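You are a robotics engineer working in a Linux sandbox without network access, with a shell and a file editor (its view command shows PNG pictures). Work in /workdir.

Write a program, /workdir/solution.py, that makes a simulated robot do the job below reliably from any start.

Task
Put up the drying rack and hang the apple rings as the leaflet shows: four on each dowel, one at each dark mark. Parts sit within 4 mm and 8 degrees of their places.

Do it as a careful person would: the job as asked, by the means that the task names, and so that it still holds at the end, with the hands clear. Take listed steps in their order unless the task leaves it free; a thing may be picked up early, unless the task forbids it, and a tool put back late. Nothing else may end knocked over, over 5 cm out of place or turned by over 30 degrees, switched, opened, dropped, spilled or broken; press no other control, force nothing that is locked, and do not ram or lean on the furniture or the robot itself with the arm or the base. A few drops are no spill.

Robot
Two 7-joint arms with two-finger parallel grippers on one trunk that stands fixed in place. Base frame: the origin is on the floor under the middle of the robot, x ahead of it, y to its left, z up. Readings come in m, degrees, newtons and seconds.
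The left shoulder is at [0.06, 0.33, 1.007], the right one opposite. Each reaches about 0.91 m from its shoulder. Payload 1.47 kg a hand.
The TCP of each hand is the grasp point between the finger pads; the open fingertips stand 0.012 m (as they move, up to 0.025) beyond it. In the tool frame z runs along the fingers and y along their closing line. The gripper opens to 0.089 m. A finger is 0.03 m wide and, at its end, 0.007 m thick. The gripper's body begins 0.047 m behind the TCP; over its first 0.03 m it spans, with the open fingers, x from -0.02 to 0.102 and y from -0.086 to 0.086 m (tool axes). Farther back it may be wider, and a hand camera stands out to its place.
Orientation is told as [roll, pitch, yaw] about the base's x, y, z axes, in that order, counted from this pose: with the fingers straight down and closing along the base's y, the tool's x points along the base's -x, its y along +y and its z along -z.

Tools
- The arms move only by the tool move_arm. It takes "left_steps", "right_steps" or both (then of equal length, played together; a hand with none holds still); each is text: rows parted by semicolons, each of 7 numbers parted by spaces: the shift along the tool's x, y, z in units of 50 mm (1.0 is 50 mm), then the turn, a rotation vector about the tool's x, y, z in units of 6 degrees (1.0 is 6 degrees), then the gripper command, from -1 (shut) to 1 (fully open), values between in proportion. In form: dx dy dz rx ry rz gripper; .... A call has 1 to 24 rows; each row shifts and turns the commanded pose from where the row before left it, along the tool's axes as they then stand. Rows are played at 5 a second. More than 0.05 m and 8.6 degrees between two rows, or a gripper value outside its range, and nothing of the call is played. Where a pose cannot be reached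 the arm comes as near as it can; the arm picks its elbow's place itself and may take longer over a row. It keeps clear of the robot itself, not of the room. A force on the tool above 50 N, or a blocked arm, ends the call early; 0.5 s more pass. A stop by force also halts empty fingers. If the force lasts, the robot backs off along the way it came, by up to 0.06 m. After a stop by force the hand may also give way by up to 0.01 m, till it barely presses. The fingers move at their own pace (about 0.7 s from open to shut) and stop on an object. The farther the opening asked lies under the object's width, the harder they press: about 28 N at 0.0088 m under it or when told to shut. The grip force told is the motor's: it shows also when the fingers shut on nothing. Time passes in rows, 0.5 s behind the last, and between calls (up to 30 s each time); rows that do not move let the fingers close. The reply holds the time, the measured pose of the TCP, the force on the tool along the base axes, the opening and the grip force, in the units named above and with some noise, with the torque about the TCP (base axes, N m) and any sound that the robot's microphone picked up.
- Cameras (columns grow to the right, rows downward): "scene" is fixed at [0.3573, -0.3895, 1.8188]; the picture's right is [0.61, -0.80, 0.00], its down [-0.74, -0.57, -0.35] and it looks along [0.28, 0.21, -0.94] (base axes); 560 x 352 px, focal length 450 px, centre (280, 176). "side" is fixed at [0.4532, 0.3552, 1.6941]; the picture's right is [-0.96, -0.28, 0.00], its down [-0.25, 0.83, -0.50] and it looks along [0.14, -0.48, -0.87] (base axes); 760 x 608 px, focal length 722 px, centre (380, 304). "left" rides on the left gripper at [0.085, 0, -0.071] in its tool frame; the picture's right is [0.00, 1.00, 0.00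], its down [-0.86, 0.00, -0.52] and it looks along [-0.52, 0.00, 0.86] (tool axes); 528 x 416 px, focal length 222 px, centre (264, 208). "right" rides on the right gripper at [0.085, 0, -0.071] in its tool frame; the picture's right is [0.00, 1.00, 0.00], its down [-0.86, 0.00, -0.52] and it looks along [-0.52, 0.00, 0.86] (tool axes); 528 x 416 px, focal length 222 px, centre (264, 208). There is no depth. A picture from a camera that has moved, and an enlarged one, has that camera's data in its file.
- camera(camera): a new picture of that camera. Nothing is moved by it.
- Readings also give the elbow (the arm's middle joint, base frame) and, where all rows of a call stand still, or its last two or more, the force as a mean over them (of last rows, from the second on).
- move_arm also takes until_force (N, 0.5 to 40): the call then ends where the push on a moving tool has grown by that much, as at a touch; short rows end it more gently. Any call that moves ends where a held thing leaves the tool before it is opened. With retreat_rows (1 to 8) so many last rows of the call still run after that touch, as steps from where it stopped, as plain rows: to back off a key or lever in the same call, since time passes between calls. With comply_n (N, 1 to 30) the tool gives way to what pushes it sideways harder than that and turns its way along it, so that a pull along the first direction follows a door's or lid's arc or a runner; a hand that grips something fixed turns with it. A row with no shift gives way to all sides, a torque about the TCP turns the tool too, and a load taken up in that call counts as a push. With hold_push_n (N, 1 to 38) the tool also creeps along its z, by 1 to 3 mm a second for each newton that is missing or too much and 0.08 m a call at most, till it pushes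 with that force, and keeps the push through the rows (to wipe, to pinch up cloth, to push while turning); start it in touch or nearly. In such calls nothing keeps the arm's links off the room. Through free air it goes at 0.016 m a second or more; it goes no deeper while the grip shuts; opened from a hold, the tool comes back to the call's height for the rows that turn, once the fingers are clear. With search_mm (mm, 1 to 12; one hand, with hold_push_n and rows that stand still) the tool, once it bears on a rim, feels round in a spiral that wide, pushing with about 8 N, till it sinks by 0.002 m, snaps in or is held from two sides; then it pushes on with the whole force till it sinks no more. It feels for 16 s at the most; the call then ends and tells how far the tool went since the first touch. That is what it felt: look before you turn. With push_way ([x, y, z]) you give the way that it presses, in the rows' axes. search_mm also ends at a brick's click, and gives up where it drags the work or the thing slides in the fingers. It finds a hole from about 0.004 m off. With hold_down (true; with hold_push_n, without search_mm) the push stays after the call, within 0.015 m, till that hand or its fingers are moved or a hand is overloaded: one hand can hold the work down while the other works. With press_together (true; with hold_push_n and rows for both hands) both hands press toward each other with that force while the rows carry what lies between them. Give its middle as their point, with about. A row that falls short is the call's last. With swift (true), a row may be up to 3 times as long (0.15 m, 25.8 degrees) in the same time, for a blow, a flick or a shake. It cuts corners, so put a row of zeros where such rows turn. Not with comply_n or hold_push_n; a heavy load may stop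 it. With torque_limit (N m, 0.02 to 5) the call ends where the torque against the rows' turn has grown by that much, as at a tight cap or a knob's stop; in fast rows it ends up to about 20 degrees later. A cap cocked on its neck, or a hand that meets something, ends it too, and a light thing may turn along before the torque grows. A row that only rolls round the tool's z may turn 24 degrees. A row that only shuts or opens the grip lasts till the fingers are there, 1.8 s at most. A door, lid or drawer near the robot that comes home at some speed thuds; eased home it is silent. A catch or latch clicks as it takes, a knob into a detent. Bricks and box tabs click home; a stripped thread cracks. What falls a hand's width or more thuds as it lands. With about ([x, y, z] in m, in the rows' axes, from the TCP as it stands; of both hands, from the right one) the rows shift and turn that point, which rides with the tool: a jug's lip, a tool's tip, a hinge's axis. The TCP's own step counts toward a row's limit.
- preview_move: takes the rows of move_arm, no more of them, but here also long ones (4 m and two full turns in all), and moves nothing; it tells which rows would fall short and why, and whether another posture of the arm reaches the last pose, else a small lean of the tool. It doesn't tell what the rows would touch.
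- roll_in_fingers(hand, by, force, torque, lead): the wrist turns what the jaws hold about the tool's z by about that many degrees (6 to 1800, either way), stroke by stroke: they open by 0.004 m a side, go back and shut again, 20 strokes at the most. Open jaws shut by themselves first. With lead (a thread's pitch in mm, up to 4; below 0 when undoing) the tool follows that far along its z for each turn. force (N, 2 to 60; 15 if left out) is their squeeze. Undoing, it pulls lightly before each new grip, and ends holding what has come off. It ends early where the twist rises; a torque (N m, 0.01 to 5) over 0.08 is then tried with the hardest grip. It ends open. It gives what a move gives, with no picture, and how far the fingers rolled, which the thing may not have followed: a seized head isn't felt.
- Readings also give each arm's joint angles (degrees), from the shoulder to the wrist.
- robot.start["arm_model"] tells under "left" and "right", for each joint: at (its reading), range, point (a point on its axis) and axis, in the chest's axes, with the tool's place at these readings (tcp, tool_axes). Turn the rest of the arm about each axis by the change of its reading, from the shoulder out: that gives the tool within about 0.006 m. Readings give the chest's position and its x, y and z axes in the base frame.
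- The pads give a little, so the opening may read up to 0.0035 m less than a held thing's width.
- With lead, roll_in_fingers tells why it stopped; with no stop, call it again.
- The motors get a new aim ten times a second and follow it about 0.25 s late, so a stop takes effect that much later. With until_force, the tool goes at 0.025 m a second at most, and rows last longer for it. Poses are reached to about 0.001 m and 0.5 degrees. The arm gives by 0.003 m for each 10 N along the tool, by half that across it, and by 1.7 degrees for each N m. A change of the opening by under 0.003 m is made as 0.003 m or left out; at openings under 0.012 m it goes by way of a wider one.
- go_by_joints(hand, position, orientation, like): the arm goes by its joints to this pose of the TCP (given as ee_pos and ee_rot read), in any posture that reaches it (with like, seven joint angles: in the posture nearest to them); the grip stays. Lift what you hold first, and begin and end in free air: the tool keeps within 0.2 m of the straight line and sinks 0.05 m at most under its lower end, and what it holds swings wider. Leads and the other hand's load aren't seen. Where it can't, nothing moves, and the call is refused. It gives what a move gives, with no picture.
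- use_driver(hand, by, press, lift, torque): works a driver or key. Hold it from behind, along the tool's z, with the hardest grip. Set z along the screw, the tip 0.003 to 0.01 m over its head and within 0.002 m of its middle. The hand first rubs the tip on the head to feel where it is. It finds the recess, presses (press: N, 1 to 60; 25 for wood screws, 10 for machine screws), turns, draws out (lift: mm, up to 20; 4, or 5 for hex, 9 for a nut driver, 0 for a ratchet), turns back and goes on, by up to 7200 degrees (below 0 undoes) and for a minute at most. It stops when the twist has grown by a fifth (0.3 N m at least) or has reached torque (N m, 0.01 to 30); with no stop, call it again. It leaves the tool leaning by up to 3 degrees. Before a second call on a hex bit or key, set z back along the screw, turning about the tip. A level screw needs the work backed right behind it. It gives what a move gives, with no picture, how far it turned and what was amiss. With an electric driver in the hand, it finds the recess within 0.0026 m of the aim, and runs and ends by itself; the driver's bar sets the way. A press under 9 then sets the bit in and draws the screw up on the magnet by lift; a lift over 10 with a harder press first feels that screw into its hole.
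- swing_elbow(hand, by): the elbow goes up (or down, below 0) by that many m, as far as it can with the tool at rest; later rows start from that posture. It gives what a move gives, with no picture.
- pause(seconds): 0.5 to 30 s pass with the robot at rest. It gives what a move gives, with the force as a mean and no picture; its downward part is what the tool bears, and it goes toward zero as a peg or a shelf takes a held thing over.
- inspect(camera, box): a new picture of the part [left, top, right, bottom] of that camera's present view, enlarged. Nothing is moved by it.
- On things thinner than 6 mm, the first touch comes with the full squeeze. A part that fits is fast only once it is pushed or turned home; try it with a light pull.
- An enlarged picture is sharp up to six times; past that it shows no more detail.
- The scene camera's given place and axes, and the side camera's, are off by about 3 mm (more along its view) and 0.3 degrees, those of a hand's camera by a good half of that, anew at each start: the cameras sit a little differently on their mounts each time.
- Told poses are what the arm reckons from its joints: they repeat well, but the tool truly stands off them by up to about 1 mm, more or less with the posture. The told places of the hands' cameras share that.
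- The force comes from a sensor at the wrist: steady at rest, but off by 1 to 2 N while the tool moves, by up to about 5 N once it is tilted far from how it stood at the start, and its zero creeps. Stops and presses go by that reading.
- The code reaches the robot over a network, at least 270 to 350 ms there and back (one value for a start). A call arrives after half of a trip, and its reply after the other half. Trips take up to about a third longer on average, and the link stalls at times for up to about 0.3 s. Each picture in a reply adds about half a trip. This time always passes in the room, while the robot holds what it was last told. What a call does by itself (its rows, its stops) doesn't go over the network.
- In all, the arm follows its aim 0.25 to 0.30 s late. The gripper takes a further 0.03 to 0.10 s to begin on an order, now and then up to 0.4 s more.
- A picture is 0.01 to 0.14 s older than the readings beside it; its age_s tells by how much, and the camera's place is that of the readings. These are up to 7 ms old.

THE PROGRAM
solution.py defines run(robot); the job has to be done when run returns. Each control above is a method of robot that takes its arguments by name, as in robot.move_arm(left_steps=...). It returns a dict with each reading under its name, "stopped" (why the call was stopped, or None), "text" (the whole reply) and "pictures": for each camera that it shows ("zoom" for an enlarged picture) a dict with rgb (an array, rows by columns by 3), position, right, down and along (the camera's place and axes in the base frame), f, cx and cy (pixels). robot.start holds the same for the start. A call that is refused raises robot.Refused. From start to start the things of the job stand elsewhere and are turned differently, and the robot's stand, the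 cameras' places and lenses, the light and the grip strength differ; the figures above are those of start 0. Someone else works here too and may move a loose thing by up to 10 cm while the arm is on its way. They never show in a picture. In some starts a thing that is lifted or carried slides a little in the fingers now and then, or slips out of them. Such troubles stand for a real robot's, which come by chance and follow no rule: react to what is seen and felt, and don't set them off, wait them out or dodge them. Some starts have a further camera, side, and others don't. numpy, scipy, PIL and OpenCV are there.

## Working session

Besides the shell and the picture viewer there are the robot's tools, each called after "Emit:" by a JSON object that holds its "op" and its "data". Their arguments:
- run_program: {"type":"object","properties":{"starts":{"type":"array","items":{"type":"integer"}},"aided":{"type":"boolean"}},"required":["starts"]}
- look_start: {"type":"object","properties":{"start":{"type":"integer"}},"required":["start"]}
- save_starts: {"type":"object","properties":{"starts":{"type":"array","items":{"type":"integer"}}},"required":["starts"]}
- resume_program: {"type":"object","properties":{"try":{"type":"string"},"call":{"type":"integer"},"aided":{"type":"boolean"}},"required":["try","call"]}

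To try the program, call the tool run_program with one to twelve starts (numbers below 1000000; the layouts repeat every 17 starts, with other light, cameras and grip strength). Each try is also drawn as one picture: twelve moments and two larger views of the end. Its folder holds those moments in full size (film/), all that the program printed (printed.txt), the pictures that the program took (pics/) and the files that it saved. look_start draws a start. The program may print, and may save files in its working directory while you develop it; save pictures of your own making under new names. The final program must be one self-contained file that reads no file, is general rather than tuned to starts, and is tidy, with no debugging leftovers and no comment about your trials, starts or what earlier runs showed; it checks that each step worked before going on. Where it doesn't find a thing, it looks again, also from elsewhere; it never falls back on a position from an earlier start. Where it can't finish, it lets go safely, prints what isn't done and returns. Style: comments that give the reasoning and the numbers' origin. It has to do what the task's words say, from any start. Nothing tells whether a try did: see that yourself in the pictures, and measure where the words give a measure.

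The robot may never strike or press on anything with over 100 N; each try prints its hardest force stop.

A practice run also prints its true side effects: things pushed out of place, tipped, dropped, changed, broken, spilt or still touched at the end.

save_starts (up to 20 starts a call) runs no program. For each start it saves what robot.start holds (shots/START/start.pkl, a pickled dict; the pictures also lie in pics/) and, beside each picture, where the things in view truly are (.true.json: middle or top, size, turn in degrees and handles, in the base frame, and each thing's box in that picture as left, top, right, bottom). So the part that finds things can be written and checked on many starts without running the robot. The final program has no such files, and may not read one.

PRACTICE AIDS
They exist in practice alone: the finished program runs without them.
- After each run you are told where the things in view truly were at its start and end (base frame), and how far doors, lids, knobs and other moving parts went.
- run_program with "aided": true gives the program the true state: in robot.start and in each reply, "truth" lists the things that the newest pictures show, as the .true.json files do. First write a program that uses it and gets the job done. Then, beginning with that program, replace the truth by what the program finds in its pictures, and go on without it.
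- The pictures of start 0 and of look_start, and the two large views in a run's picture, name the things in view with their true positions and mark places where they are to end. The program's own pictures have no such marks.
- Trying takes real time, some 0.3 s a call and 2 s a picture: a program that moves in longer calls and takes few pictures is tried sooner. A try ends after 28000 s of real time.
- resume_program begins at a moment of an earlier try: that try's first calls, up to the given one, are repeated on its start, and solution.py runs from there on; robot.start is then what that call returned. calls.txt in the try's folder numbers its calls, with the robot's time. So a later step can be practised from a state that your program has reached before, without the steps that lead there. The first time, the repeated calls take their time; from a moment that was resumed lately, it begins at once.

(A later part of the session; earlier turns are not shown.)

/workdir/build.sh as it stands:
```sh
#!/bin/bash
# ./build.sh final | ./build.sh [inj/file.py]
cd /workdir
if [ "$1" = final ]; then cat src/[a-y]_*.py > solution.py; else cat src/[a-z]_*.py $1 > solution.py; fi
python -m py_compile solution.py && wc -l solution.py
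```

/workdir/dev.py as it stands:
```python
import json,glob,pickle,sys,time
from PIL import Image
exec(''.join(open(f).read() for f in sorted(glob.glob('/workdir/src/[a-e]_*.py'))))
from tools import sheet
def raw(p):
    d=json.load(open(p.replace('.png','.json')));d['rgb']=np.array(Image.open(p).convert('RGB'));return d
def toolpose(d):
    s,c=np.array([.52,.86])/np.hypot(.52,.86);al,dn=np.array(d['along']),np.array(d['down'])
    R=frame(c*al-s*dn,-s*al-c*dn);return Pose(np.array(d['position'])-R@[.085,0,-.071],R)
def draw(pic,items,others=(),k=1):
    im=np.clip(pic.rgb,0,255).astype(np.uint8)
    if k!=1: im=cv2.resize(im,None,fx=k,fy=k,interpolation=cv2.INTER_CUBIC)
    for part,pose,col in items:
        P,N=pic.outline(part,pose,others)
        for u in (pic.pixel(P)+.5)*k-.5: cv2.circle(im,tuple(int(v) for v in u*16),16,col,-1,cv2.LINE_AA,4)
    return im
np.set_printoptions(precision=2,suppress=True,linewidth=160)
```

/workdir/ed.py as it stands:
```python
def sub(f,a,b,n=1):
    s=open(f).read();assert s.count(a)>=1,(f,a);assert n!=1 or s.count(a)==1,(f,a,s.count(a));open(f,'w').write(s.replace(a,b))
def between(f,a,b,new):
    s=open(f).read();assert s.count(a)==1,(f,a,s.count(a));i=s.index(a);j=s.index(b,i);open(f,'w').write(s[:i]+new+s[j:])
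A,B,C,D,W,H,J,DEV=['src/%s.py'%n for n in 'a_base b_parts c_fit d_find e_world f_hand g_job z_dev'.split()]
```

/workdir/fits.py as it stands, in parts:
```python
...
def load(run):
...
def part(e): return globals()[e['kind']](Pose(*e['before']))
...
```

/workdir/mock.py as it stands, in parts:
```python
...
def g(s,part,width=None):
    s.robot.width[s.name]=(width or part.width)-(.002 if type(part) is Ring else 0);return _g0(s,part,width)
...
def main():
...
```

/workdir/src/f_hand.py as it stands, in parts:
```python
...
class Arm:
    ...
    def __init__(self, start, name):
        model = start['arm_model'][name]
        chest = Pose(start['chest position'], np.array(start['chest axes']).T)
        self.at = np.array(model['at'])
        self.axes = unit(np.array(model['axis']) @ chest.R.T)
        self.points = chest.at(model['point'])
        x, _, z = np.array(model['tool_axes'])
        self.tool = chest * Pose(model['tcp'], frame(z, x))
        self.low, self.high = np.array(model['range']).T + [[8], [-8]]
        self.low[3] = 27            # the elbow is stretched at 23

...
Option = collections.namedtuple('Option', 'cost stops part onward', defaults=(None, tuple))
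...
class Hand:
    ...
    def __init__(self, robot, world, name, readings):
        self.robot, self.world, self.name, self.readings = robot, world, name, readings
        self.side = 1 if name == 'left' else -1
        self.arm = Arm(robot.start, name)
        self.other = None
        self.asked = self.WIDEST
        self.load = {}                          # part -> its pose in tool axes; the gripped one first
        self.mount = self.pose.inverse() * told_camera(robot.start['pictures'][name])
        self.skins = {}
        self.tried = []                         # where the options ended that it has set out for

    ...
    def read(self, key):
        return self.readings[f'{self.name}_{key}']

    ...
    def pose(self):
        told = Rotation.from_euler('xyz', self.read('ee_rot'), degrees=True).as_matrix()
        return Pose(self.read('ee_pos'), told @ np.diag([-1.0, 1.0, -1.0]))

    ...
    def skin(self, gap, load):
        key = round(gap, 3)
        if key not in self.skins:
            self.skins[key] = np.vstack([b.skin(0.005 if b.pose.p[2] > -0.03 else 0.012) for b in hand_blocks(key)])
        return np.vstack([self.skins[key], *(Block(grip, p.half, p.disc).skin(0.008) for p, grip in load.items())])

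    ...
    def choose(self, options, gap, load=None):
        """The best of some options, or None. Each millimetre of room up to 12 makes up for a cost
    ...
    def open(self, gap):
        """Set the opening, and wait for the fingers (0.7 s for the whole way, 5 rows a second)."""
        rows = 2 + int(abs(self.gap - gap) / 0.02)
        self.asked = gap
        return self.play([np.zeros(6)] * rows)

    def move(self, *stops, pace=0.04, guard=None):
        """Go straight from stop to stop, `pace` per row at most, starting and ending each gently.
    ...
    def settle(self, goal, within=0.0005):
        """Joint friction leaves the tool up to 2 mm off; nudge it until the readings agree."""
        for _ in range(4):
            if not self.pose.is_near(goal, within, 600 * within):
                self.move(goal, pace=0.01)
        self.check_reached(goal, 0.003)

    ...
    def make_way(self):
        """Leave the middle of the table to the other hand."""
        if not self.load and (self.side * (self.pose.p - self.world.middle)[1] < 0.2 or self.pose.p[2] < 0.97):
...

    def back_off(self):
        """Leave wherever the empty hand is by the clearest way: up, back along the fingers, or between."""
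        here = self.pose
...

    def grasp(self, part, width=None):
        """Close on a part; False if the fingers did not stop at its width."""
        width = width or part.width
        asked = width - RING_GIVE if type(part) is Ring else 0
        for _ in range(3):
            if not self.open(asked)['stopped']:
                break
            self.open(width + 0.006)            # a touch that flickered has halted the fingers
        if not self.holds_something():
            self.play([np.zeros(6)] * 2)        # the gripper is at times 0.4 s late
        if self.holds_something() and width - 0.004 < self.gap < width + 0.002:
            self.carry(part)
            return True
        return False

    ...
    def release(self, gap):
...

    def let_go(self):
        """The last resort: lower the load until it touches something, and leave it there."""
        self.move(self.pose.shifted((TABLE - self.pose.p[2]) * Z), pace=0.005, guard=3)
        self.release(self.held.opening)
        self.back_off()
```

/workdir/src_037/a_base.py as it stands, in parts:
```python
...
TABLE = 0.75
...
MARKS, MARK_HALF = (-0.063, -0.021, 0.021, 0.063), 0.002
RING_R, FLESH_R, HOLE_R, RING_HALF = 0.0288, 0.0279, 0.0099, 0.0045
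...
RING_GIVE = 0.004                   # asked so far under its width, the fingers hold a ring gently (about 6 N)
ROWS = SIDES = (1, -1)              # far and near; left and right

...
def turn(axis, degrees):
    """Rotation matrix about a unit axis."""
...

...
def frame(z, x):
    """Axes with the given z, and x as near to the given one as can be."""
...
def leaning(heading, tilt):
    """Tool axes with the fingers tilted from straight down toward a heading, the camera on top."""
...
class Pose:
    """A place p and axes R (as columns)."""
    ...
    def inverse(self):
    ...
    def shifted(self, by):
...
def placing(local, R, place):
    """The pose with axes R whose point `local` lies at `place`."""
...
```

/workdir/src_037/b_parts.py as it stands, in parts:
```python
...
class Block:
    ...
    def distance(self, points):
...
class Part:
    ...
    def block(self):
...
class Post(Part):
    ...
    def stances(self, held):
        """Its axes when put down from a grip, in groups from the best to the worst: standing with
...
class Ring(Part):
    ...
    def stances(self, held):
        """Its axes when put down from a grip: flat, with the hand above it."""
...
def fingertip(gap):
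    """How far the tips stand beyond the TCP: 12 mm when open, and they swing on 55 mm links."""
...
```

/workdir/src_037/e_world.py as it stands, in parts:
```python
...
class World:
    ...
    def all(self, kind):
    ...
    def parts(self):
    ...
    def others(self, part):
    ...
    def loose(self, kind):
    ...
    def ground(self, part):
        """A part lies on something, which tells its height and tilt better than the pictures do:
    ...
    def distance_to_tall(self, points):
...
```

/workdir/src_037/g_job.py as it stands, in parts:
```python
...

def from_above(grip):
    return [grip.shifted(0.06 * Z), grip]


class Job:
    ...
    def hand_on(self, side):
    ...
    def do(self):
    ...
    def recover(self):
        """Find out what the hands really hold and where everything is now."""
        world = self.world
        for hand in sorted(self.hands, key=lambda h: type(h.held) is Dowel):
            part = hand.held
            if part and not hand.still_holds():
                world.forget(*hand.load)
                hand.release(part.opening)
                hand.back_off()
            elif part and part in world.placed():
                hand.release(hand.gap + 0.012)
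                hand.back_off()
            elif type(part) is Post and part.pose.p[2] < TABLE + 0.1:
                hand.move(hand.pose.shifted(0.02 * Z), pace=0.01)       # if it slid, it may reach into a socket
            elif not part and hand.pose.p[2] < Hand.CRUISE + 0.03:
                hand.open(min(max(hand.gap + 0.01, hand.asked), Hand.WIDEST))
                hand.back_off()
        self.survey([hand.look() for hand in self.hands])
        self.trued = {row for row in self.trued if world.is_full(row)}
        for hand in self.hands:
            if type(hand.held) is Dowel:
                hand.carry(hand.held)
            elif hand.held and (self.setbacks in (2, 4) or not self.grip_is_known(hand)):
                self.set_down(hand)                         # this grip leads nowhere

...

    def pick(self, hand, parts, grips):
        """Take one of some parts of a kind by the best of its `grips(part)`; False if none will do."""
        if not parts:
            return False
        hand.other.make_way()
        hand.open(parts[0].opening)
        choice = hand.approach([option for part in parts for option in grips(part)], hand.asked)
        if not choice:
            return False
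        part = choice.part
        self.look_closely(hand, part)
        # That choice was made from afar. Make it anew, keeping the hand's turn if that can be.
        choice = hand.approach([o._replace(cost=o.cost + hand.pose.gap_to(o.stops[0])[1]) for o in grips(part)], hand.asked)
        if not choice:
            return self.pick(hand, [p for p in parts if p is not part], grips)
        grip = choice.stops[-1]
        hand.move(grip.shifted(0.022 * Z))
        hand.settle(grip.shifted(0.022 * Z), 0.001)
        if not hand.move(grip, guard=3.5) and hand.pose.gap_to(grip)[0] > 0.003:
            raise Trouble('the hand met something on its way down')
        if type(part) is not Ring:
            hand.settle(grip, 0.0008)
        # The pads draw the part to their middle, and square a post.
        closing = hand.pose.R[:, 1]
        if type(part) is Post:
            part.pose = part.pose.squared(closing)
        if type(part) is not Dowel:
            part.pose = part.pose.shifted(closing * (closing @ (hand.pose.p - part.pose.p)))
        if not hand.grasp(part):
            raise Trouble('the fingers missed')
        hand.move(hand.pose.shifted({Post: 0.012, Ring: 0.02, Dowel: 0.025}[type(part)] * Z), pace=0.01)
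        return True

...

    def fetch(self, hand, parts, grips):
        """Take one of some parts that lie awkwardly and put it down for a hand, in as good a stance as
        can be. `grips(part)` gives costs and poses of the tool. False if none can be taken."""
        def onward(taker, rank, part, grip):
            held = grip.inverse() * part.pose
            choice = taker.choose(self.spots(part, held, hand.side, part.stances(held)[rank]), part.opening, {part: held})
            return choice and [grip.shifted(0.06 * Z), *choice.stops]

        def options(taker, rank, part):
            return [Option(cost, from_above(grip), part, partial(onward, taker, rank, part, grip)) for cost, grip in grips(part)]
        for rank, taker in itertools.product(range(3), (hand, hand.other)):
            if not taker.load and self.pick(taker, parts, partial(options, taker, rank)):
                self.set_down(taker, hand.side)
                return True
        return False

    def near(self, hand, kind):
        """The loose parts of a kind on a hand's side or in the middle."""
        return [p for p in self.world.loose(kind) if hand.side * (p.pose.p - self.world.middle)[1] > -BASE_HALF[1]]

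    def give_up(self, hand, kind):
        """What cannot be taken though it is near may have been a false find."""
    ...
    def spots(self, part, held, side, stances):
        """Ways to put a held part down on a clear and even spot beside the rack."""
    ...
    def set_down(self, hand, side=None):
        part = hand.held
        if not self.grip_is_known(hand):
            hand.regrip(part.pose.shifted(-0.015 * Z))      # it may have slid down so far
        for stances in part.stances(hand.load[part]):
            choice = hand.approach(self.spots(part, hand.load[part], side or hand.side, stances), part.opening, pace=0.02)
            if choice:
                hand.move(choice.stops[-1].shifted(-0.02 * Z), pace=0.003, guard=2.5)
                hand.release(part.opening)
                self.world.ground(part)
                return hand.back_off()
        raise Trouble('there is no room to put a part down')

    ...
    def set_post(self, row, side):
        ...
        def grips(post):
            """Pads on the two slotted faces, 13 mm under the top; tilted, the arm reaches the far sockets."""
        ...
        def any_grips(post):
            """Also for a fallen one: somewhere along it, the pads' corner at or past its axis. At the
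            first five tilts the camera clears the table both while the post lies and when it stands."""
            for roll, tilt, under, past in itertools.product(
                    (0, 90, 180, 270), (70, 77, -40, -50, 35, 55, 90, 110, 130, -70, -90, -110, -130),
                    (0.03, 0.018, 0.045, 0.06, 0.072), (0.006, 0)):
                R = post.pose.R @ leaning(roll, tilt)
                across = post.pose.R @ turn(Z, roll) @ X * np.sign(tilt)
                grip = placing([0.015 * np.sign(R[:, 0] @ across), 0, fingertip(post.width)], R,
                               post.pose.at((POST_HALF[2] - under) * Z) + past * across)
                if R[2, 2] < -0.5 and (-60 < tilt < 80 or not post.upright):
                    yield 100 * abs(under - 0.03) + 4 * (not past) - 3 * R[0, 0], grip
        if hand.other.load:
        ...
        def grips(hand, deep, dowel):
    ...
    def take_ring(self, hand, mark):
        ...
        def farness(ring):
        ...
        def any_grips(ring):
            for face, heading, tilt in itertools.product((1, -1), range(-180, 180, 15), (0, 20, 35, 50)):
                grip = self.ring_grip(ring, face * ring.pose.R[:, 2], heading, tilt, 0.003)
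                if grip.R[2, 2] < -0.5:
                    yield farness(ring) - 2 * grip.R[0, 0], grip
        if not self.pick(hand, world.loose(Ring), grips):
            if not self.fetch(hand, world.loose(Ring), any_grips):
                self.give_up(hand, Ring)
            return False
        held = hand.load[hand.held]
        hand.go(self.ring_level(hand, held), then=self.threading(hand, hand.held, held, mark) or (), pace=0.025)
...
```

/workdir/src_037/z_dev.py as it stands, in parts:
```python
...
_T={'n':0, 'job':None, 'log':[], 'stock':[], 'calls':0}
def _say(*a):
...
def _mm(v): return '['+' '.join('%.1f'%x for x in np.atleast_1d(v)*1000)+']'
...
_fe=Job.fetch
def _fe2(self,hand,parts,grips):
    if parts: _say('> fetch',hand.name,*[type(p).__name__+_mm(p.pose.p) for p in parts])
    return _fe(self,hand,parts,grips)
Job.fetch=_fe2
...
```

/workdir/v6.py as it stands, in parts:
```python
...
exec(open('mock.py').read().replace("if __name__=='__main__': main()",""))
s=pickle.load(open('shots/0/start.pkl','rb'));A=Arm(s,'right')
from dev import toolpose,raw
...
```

View /workdir/pics/a.png

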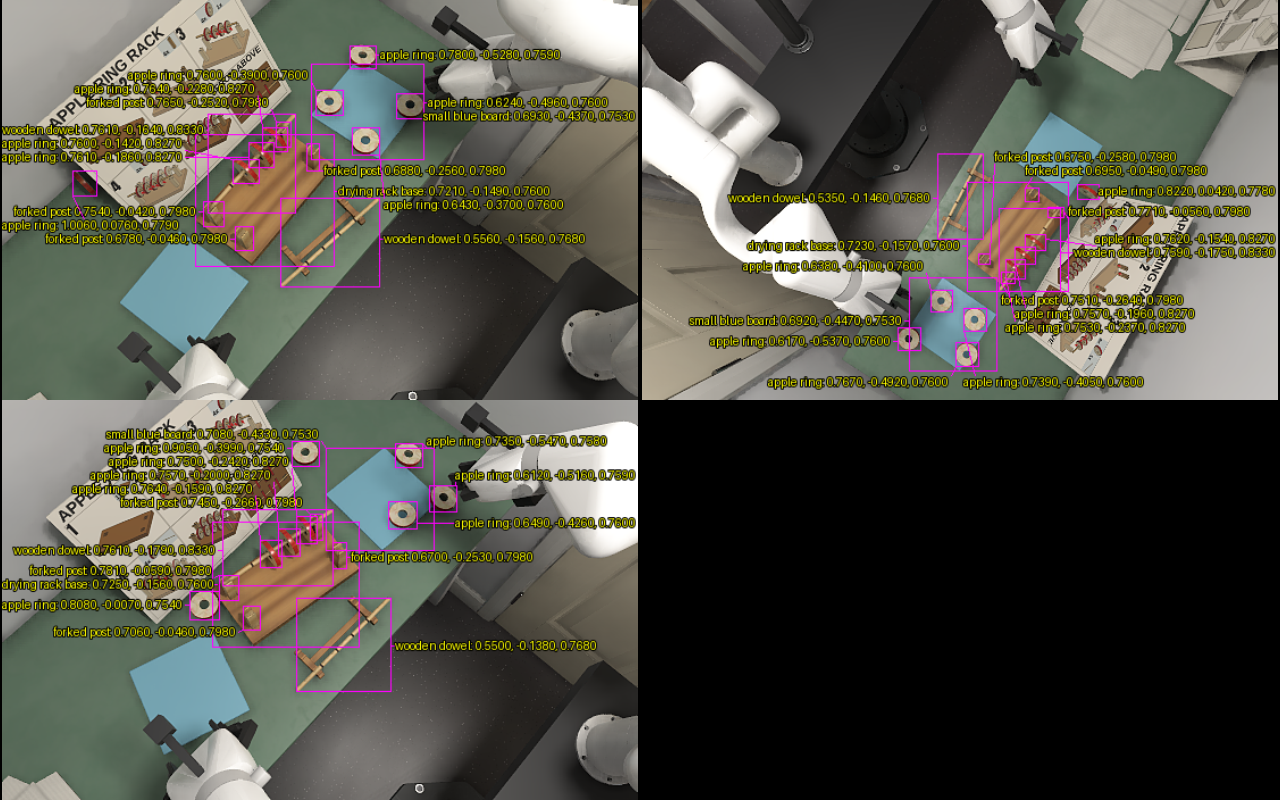

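```bash
cd /workdir && python - <<'E'
from ed import *
sub(A,"ROWS = SIDES","""# A ring taken by its wall: a pad's corner dips so deep into the hole, where it spans a 13 mm chord.
WALL_DIP, WALL_WIDTH, WALL_OPENING = 0.0065, 0.0215, 0.029
ROWS = SIDES""")
sub(J,'''def from_above(grip):
    return [grip.shifted(0.06 * Z), grip]
''','''def from_above(grip, side=Z):
    """The stops down to a grip; the last 22 mm may come from one side."""
    near = grip.shifted(0.022 * side)
    return [near.shifted(0.038 * Z), near, grip]
''')
sub(J,'''    def pick(self, hand, parts, grips):
        """Take one of some parts of a kind by the best of its `grips(part)`; False if none will do."""
        if not parts:
            return False
        hand.other.make_way()
        hand.open(parts[0].opening)
''','''    def pick(self, hand, parts, grips, width=None, opening=None):
        """Take one of some parts of a kind by the best of its `grips(part)`; False if none will do."""
        if not parts:
            return False
        hand.other.make_way()
        hand.open(opening or parts[0].opening)
''')
sub(J,'''            return self.pick(hand, [p for p in parts if p is not part], grips)
        grip = choice.stops[-1]
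        hand.move(grip.shifted(0.022 * Z))
        hand.settle(grip.shifted(0.022 * Z), 0.001)
''','''            return self.pick(hand, [p for p in parts if p is not part], grips, width, opening)
        _, near, grip = choice.stops
        hand.move(near)
        hand.settle(near, 0.001)
''')
sub(J,'''(closing @ (hand.pose.p - part.pose.p)))
        if not hand.grasp(part):''','''(closing @ (hand.pose.p - grip.p)))
        if not hand.grasp(part, width):''')
between(J,'    def fetch(self, hand, parts, grips):','    def near(self, hand, kind):','''    def fetch(self, hand, parts, grips, width=None, opening=None):
        """Take one of some parts that lie awkwardly and put it down for a hand, in as good a stance as
        can be. `grips(part)` gives costs and the stops to a grip. False if none can be taken."""
        def onward(taker, rank, part, grip):
            held = grip.inverse() * part.pose
            choice = taker.choose(self.spots(part, held, hand.side, part.stances(held)[rank]), taker.asked, {part: held})
            return choice and [grip.shifted(0.06 * Z), *choice.stops]

        def options(taker, rank, part):
            return [Option(cost, stops, part, partial(onward, taker, rank, part, stops[-1])) for cost, stops in grips(part)]
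        for rank, taker in itertools.product(range(3), (hand, hand.other)):
            if not taker.load and self.pick(taker, parts, partial(options, taker, rank), width, opening):
                self.set_down(taker, hand.side)
                return True
        return False

''')
sub(J,"4 * (not past) - 3 * R[0, 0], grip","4 * (not past) - 3 * R[0, 0], from_above(grip)")
sub(J,'''                    yield farness(ring) - 2 * grip.R[0, 0], grip
        if not self.pick(hand, world.loose(Ring), grips):
            if not self.fetch(hand, world.loose(Ring), any_grips):
                self.give_up(hand, Ring)
            return False
''','''                    yield farness(ring) - 2 * grip.R[0, 0], from_above(grip)

        def wall_grips(ring):
            """In a tight spot: the corner of one pad in the hole, the other pad outside the rim."""
            for face, heading, tilt, side in itertools.product((1, -1), range(-180, 180, 15), (45, 37, 53), SIDES):
                axes = frame(face * ring.pose.R[:, 2], X + 0.01 * Y) @ turn(Z, heading)
                # Unless it is tilted by 45 degrees, the corner does not lie under the middle of its chord.
                corner = [-WALL_DIP / np.tan(np.radians(2 * tilt)), side * (RING_R - WALL_WIDTH / 2), RING_HALF - WALL_DIP]
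                grip = placing([-0.015, 0, fingertip(WALL_WIDTH)], axes @ leaning(0, tilt), ring.pose.p + axes @ corner)
                if grip.R[2, 2] < -0.4 and axes[2, 2] > -0.3:
                    yield farness(ring) - 2 * grip.R[0, 0] + abs(tilt - 45) / 4, from_above(grip, axes[:, 2])
        rings = world.loose(Ring)
        if not self.pick(hand, rings, grips):
            if not (self.fetch(hand, rings, any_grips) or self.fetch(hand, rings, wall_grips, WALL_WIDTH, WALL_OPENING)):
                self.give_up(hand, Ring)
            return False
''')
sub(J,'''side or hand.side, stances), part.opening, pace=0.02)''','''side or hand.side, stances), hand.came_with, pace=0.02)''')
sub(J,'''                hand.release(part.opening)
                self.world.ground(part)''','''                hand.release(hand.came_with)
                self.world.ground(part)''')
sub(J,'''                hand.release(part.opening)
                hand.back_off()''','''                hand.release(hand.came_with)
                hand.back_off()''')
sub(H,"self.release(self.held.opening)","self.release(self.came_with)")
sub(H,"        self.asked = self.WIDEST\n","        self.asked = self.WIDEST\n        self.came_with = self.WIDEST            # the opening before the last grip\n")
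sub(H,'''        width = width or part.width
''','''        width, self.came_with = width or part.width, self.asked
''')
sub(DEV,'''def _fe2(self,hand,parts,grips):
    if parts: _say('> fetch',hand.name,*[type(p).__name__+_mm(p.pose.p) for p in parts])
    return _fe(self,hand,parts,grips)''','''def _fe2(self,hand,parts,grips,*a):
    if parts: _say('> fetch',hand.name,grips.__name__,*[type(p).__name__+_mm(p.pose.p) for p in parts])
    return _fe(self,hand,parts,grips,*a)''')
E
grep -n "from_above" src/*.py | cut -c1-170; cat wd.py; cat inj/z_inject_rim.py
```

```text
src/g_job.py:10:def from_above(grip, side=Z):
src/g_job.py:295:                for twist, _ in hand.postures(*from_above(grip), tool.shifted(0.03 * Z), tool)[:1]:
src/g_job.py:298:                    yield Option(cost, from_above(grip), post, lambda tool=tool: [tool.shifted(0.03 * Z), tool])
src/g_job.py:311:                    yield 100 * abs(under - 0.03) + 4 * (not past) - 3 * R[0, 0], from_above(grip)
src/g_job.py:410:                yield Option(abs(roll - 10) / 10 + 1500 * (0.002 - sunk) - 300 * dowel.pose.p[0], from_above(grip), dowel,
src/g_job.py:557:                yield Option(cost, from_above(grip), ring, partial(onward, ring, grip))
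src/g_job.py:563:                    yield farness(ring) - 2 * grip.R[0, 0], from_above(grip)
src/g_job.py:573:                    yield farness(ring) - 2 * grip.R[0, 0] + abs(tilt - 45) / 4, from_above(grip, axes[:, 2])
import sys;ARG=sys.argv[1:];sys.argv=['x']
exec(open('/workdir/mock.py').read().replace("if __name__=='__main__': main()",""))
np.set_printoptions(precision=3,suppress=True,linewidth=170)
def job_at(run,n):
    """a mock job with the world as it was before search n"""
    k=int(run.split('start')[1])%17;robot=Fake(k);job=Job(robot);w=job.world;w.search([])
    S=pickle.load(open('runs/%s/stock.pkl'%run,'rb'))[n]
    w.things=[globals()[a](Pose(p,R)) for a,p,R,c in S['things']];w.middle=w.base.pose.p
    for h in job.hands:
        robot.q[h.name]=h.postures(h.home)[0][1];robot.pose[h.name]=h.arm.forward(robot.q[h.name])[0]
    job.left.note(robot.reply())
    return job,S

def _inject(robot):
    g=np.random.default_rng(int(robot.start['pictures']['left']['rgb'].sum()%100000))
    plan={'left':int(g.integers(4)),'right':int(g.integers(4))};count=collections.Counter();travel=Hand.travel
    def t2(h,*a,**k):
        if _sys._getframe(1).f_code.co_name=='sight' and h.pose.p[2]<.85:
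            count[h.name]+=1
            if count[h.name]-1==plan[h.name]:
                asked=h.asked;_say('DROP',_mm(h.held.pose.p))
                h.asked=h.gap+.008;h.play([np.zeros(6)]*4);h.asked=asked
                h.check(dict(h.play([np.zeros(6)]*4),stopped='the held thing left the tool'))
        return travel(h,*a,**k)
    Hand.travel=t2
```

```bash
cd /workdir && cat > v8.py <<'E'
# last ring of a row stranded near the leaflet: how often can it be taken, and by which grip?
import os,sys,copy,io,contextlib
exec(open('mock.py').read().replace("if __name__=='__main__': main()",""))
N=int(os.environ.get('N',6));_tk=Job.take_ring
def tk(s,hand,mark):
    if mark==MARKS[3] and not hasattr(s,'done%d'%hand.side):
        setattr(s,'done%d'%hand.side,1);w=s.world;g=np.random.default_rng(s.robot.k*2+hand.side+1000+int(os.environ.get('SEED',0)))
        for i in range(N):
            j=copy.deepcopy(s);_T['job']=j;h=j.hand_on(hand.side);w=j.world
            ring=min(w.loose(Ring),key=lambda r:-hand.side*r.pose.p[1]);up=i%2
            for _ in range(999):
                xy=w.middle+[g.uniform(.05,.13),hand.side*g.uniform(.13,.23),0]
                ring.pose=Pose(np.r_[xy[:2],TABLE+.0288],turn(Z,g.normal()*20)@turn(X,90)) if up else Pose(np.r_[xy[:2],TABLE+.0045])
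                if not up: w.ground(ring)
                P=ring.block().skin(.005);d=w.distance_to_tall(P).min()
                if min(b.distance(P).min() for b in w.others(ring))>.002 and 0<d<.008 and (not up or min(m.block().distance(P).min() for m in w.all(Mat))>0): break
            else: continue
            at=ring.pose.p-w.middle;buf=io.StringIO();t=time.time()
            with contextlib.redirect_stdout(buf):
                try:
                    r=_tk(j,h,mark) or _tk(j,h,mark) or 'TWICE'
                except Trouble as e: r=str(e)
            L=buf.getvalue();OUT.append('%d %+d %s %s %s %s %.0fs'%(s.robot.k,hand.side,'rim ' if up else 'flat',_mm(at[:2]),'wall' if 'wall_grips' in L else 'any' if 'any_grips' in L else 'direct',r,time.time()-t))
        _T['job']=s
    return _tk(s,hand,mark)
Job.take_ring=tk;OUT=[]
main();print('\n'.join(OUT))
E
(N=4 timeout 560 python v8.py 7 10 > pics/a.txt 2>&1 & N=4 timeout 560 python v8.py 12 2 > pics/b.txt 2>&1; wait); cut -c1-150 pics/a.txt pics/b.txt
```

```text
7 cpu 167 sim 600 calls 278 swingfail 0 rise [] noway 0 MOCK 0 elb [354, 479] fetch 0 highx 732 739 ok
10 cpu 199 sim 615 calls 280 swingfail 0 rise [] noway 0 MOCK 0 elb [383, 487] fetch 0 highx 745 670 724 ok
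7 +1 flat [97.8 144.4] wall no ring can be taken 57s
7 +1 rim  [114.3 206.3] direct True 2s
7 +1 flat [104.0 225.7] direct True 1s
7 +1 rim  [94.8 162.1] wall no ring can be taken 56s
7 -1 flat [98.5 -149.9] wall no ring can be taken 7s
7 -1 rim  [97.3 -155.2] wall no ring can be taken 4s
7 -1 flat [95.6 -209.0] direct True 1s
7 -1 rim  [114.5 -214.5] wall True 6s
10 +1 flat [92.1 158.2] wall True 31s
10 +1 rim  [90.8 141.7] wall no ring can be taken 58s
10 +1 flat [94.2 215.2] direct True 1s
10 +1 rim  [90.9 145.1] wall no ring can be taken 60s
10 -1 flat [90.5 -181.0] wall True 6s
10 -1 rim  [91.5 -136.9] wall no ring can be taken 5s
10 -1 flat [91.2 -208.8] direct True 1s
10 -1 rim  [92.4 -192.9] wall no ring can be taken 5s
12 cpu 162 sim 643 calls 287 swingfail 0 rise [] noway 0 MOCK 0 elb [381, 443] fetch 0 highx 754 679 699 ok
2 cpu 135 sim 626 calls 282 swingfail 0 rise [] noway 0 MOCK 0 elb [374, 367] fetch 0 highx 730 728 ok
12 +1 flat [98.4 217.6] direct True 1s
12 +1 rim  [95.2 138.4] wall no ring can be taken 53s
12 +1 flat [96.5 198.4] direct True 1s
12 +1 rim  [94.4 134.6] wall no ring can be taken 54s
12 -1 flat [122.8 -204.7] direct True 1s
12 -1 rim  [100.7 -172.3] wall no ring can be taken 5s
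12 -1 flat [96.0 -154.2] wall True 7s
12 -1 rim  [101.7 -144.5] wall True 5s
2 +1 flat [98.3 173.1] direct True 1s
2 +1 rim  [96.4 182.9] direct True 2s
2 +1 flat [98.7 156.9] wall True 31s
2 +1 rim  [99.8 130.9] wall no ring can be taken 59s
2 -1 flat [97.4 -148.5] wall no ring can be taken 7s
2 -1 rim  [102.8 -226.4] direct True 2s
2 -1 flat [96.7 -212.5] direct True 1s
2 -1 rim  [95.5 -206.3] wall True 5s
```

```bash
cd /workdir && ls inj runs | tail -22 | tr '\n' ' '; for f in inj/*resume* ; do echo $f; cat $f; done 2>/dev/null; tail -3 runs/042_start58/calls.txt; tail -2 runs/036_start114/calls.txt
```

```text
036_start113 036_start114 037_start115 037_start116 037_start117 037_start118 037_start119 037_start120 037_start121 037_start122 037_start123 037_start124 037_start125 037_start126 042_start1020 042_start1051 042_start1073 042_start124 042_start19 042_start44 042_start51 042_start58 inj/*resume*
332 666.2 s go_by_joints
333 668.1 s move_arm
334 672.6 s go_by_joints
332 687.1 s move_arm
333 689.8 s go_by_joints
```

```bash
cd /workdir && ls inj; ls -d runs/03[345]* runs/03[89]* runs/04[01]* 2>/dev/null; for r in runs/03[345]*; do tail -14 $r/solution.py | cut -c1-200; echo ----; break; done; sed -n '/def _inject/,$p' $(ls -d runs/035* | head -1)/solution.py | cut -c1-200 | head -30
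```

```text
z_inject.py
z_inject_posts.py
z_inject_rim.py
runs/033_start102
runs/034_start102
runs/035_start102
def run(robot):
    print(robot.start['text'][:1500])
    for c in ('scene','side','left','right'):
        try: robot.camera(camera=c)
        except Exception as e: print(c,e)
    try: robot.inspect(camera='scene',box=[270,130,450,300])
    except Exception as e: print(e)
    r=robot.pause(seconds=1); print(r['text'][:900])
----
```

```bash
cd /workdir && python - <<'E'
from ed import *
sub(J,'''        rings = world.loose(Ring)
        if not self.pick(hand, rings, grips):
            if not (self.fetch(hand, rings, any_grips) or self.fetch(hand, rings, wall_grips, WALL_WIDTH, WALL_OPENING)):
''','''        if not self.pick(hand, world.loose(Ring), grips):
            if not (self.fetch(hand, self.near(hand, Ring), any_grips)
                    or self.fetch(hand, self.near(hand, Ring), wall_grips, WALL_WIDTH, WALL_OPENING)
                    or self.fetch(hand, world.loose(Ring), any_grips)):
''')
import pickle
s=pickle.load(open('shots/0/start.pkl','rb'));print([k for k in s if 'chest' in k])
open('inj/z_resume.py','w').write('''
def _inject(robot):
    robot.start.update(robot.pause(seconds=1))
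    robot.start.setdefault('arm_model',%r)
    robot.start['pictures']={n:robot.camera(camera=n)['pictures'][n] for n in('left','right')}
'''%s['arm_model'])
E
./build.sh inj/z_resume.py
```

```text
['chest position', 'chest axes']
2380 solution.py
```

Emit:
{"op": "resume_program", "data": {"try": "042_start58", "call": 334}}

```text
start 58: the program ran to its end; ended at 818 s after 101 calls; force stops 0; side effects: none; picture: runs/043_start58/film.png
truly, at the start (base frame, m): drying rack base middle [0.723, -0.147, 0.76], turned -88.0 degrees; forked post middle [0.521, 0.075, 0.793], turned -85.0 degrees; forked post middle [0.562, 0.027, 0.793], turned -72.0 degrees; forked post middle [0.545, -0.313, 0.793], turned -107.0 degrees; forked post middle [0.536, -0.436, 0.793], turned -103.0 degrees; wooden dowel middle [0.556, -0.156, 0.768], turned -96.0 degrees; apple ring middle [0.637, 0.154, 0.76], turned 12.0 degrees; apple ring middle [0.648, 0.063, 0.76], turned 4.0 degrees; apple ring middle [0.716, 0.185, 0.76], turned -10.0 degrees; apple ring middle [0.775, 0.073, 0.76], turned 82.0 degrees; wooden dowel middle [0.6, -0.161, 0.768], turned -96.0 degrees; apple ring middle [0.643, -0.37, 0.76], turned 106.0 degrees; apple ring middle [0.624, -0.496, 0.76], turned 135.0 degrees; apple ring middle [0.76, -0.39, 0.76], turned -22.0 degrees; apple ring middle [0.78, -0.528, 0.759], turned 135.0 degrees; white tart box right lid wing middle [0.572, 0.506, 0.751], turned to 0.0 degrees (shut 90.0, open 0.0)
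truly, at the end (base frame, m): drying rack base middle [0.724, -0.148, 0.76], turned -88.0 degrees; forked post middle [0.683, -0.044, 0.798], turned -89.0 degrees; forked post middle [0.759, -0.042, 0.799], turned -88.0 degrees; forked post middle [0.764, -0.252, 0.798], turned -88.0 degrees; forked post middle [0.688, -0.254, 0.798], turned -88.0 degrees; wooden dowel middle [0.556, -0.156, 0.768], turned -96.0 degrees; apple ring middle [0.761, -0.143, 0.827], turned -180.0 degrees; apple ring middle [0.763, -0.184, 0.827], turned 3.0 degrees; apple ring middle [0.812, 0.015, 0.759], turned -130.0 degrees; apple ring middle [0.763, -0.227, 0.827], turned -179.0 degrees; wooden dowel middle [0.762, -0.163, 0.833], turned -89.0 degrees; apple ring middle [0.643, -0.37, 0.76], turned 106.0 degrees; apple ring middle [0.624, -0.496, 0.76], turned 135.0 degrees; apple ring middle [0.76, -0.39, 0.76], turned -22.0 degrees; apple ring middle [0.78, -0.528, 0.759], turned 135.0 degrees; small blue board middle [0.693, -0.437, 0.753], turned -85.0 degrees
truly, parts that move: white tart box right lid wing turns from 90 (shut) to 0 (open) degrees: 0 at the start, 0 to 0 on the way, 0 at the end; white tart box lid flap turns from 90 (shut) to 0 (open) degrees: 0 at the start, 0 to 0 on the way, 0 at the end
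n
  772 TROUBLE the base is not where it was @ look_around survey overlook find_base_again
  815 TROUBLE the base is not where it was @ look_around survey overlook find_base_again
not done: a far post is missing; a far post is missing; the far dowel is not in its forks; a near post is missing; a nea
```

```bash
cd /workdir; head -24 runs/043_start58/log.txt | sed 's/ axis.*//' | cut -c1-170; python fits.py 043_start58:$(grep find_base_again runs/043_start58/log.txt | head -1 | sed 's/.* m\([0-9]*\) find.*/\1/')
```

```text
  684   calibrate left True [84.2 -0.8 -66.7]
  696   calibrate right True [84.0 -0.2 -69.2]
  696   stock 0 2 missing ['Post', 'Dowel', 'Ring', 'Mat'] gone []
  696 > survey list
  718   m0 drop_moved m Base FAIL 0.54 2091 moved [-0.4 0.4 0.0] 0.1
  718   m1 drop_moved s Base ok 0.55 2091 moved [-0.4 0.4 0.0] 0.1
  718   stock 1 8 missing ['Post', 'Dowel', 'Ring'] gone []
  727   m2 find_base_again m Base FAIL 0.50 258 moved [0.7 -0.8 0.0] 0.0
  727   m3 find_base_again s Base FAIL 0.50 258 moved [0.7 -0.8 0.0] 0.0
  727 TROUBLE the base is not where it was @ look_around survey overlook find_base_again
the base is not where it was
  737   calibrate left True [84.2 -0.8 -66.6]
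  747   calibrate right True [83.9 -0.2 -69.1]
  747   stock 2 2 missing ['Post', 'Dowel', 'Ring'] gone []
  747 > survey list
  763   m4 drop_moved m Base FAIL 0.52 2193 moved [0.2 0.2 0.0] 0.0
  763   m5 drop_moved s Base ok 0.52 2193 moved [0.2 0.2 0.0] 0.0
  763   stock 3 8 missing ['Post', 'Dowel', 'Ring'] gone []
  772   m6 find_base_again m Base FAIL 0.54 258 moved [1.3 0.6 0.0] 0.1
  772   m7 find_base_again s Base FAIL 0.54 258 moved [1.3 0.6 0.0] 0.1
  772 TROUBLE the base is not where it was @ look_around survey overlook find_base_again
the base is not where it was
  781   calibrate left True [84.2 -0.8 -66.6]
  790   calibrate right True [83.9 -0.2 -69.1]
```

View /workdir/pics/f.png

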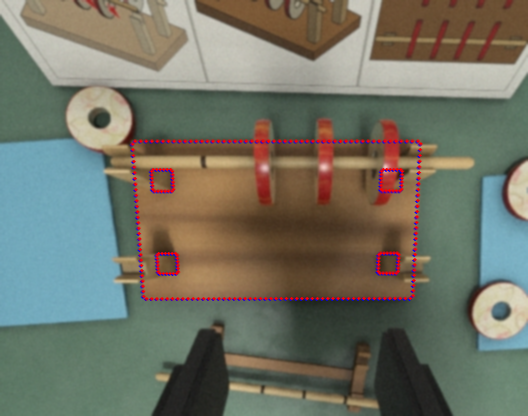

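```bash
cd /workdir && wc -l src/*.py && cat build.sh && cat inj/z_resume.py
```

```text
   137 src/a_base.py
   324 src/b_parts.py
   115 src/c_fit.py
    96 src/d_find.py
   226 src/e_world.py
   558 src/f_hand.py
   764 src/g_job.py
   155 src/z_dev.py
  2375 total
#!/bin/bash
# ./build.sh final | ./build.sh [inj/file.py]
cd /workdir
if [ "$1" = final ]; then cat src/[a-y]_*.py > solution.py; else cat src/[a-z]_*.py $1 > solution.py; fi
python -m py_compile solution.py && wc -l solution.py

def _inject(robot):
    robot.start.update(robot.pause(seconds=1))
    robot.start.setdefault('arm_model',{'left': {'at': [25.63, 2.78, 10.0, 107.03, -0.57, 70.1, -144.16], 'range': [[-175.0, 175.0], [-116.0, 118.0], [-175.0, 175.0], [-3.0, 181.0], [-175.0, 175.0], [-95.0, 178.0], [-175.0, 175.0]], 'point': [[0.06, 0.33, 0.0], [0.06, 0.33, 0.0], [0.0728, 0.3239, 0.2927], [0.1154, 0.2933, 0.2901], [0.3986, 0.0901, 0.2472], [0.3986, 0.0901, 0.2472], [0.4604, 0.0455, 0.1504]], 'axis': [[0.0, 0.0, -1.0], [0.4325, 0.9016, 0.0], [-0.0437, 0.021, -0.9988], [0.5823, 0.8129, -0.0084], [-0.7634, 0.5503, 0.3382], [0.585, 0.811, 0.001], [-0.0024, 0.0005, 1.0]], 'slides': [False, False, False, False, False, False, False], 'tcp': [0.4608, 0.0455, 0.0006], 'tool_axes': [[-1.0, -0.0005, -0.0024], [-0.0005, 1.0, -0.0005], [0.0024, -0.0005, -1.0]]}, 'right': {'at': [-64.75, -39.27, 48.27, 124.29, 28.28, 84.92, 153.49], 'range': [[-175.0, 175.0], [-116.0, 118.0], [-175.0, 175.0], [-3.0, 181.0], [-175.0, 175.0], [-95.0, 178.0], [-175.0, 175.0]], 'point': [[0.06, -0.33, 0.0], [0.06, -0.33, 0.0], [-0.0191, -0.1622, 0.2268], [0.0278, -0.17, 0.2489], [0.3549, -0.292, 0.2868], [0.3549, -0.292, 0.2868], [0.423, -0.326, 0.1898]], 'axis': [[0.0, 0.0, 1.0], [0.9044, 0.4266, 0.0], [-0.2701, 0.5725, 0.7741], [0.3555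, 0.8065, -0.4724], [0.8914, -0.4445, -0.088], [0.4462, 0.8949, -0.0005], [0.0002, -0.0006, -1.0]], 'slides': [False, False, False, False, False, False, False], 'tcp': [0.423, -0.3261, 0.04], 'tool_axes': [[-1.0, -0.0001, -0.0002], [-0.0001, 1.0, -0.0006], [0.0002, -0.0006, -1.0]]}})
    robot.start['pictures']={n:robot.camera(camera=n)['pictures'][n] for n in('left','right')}
```

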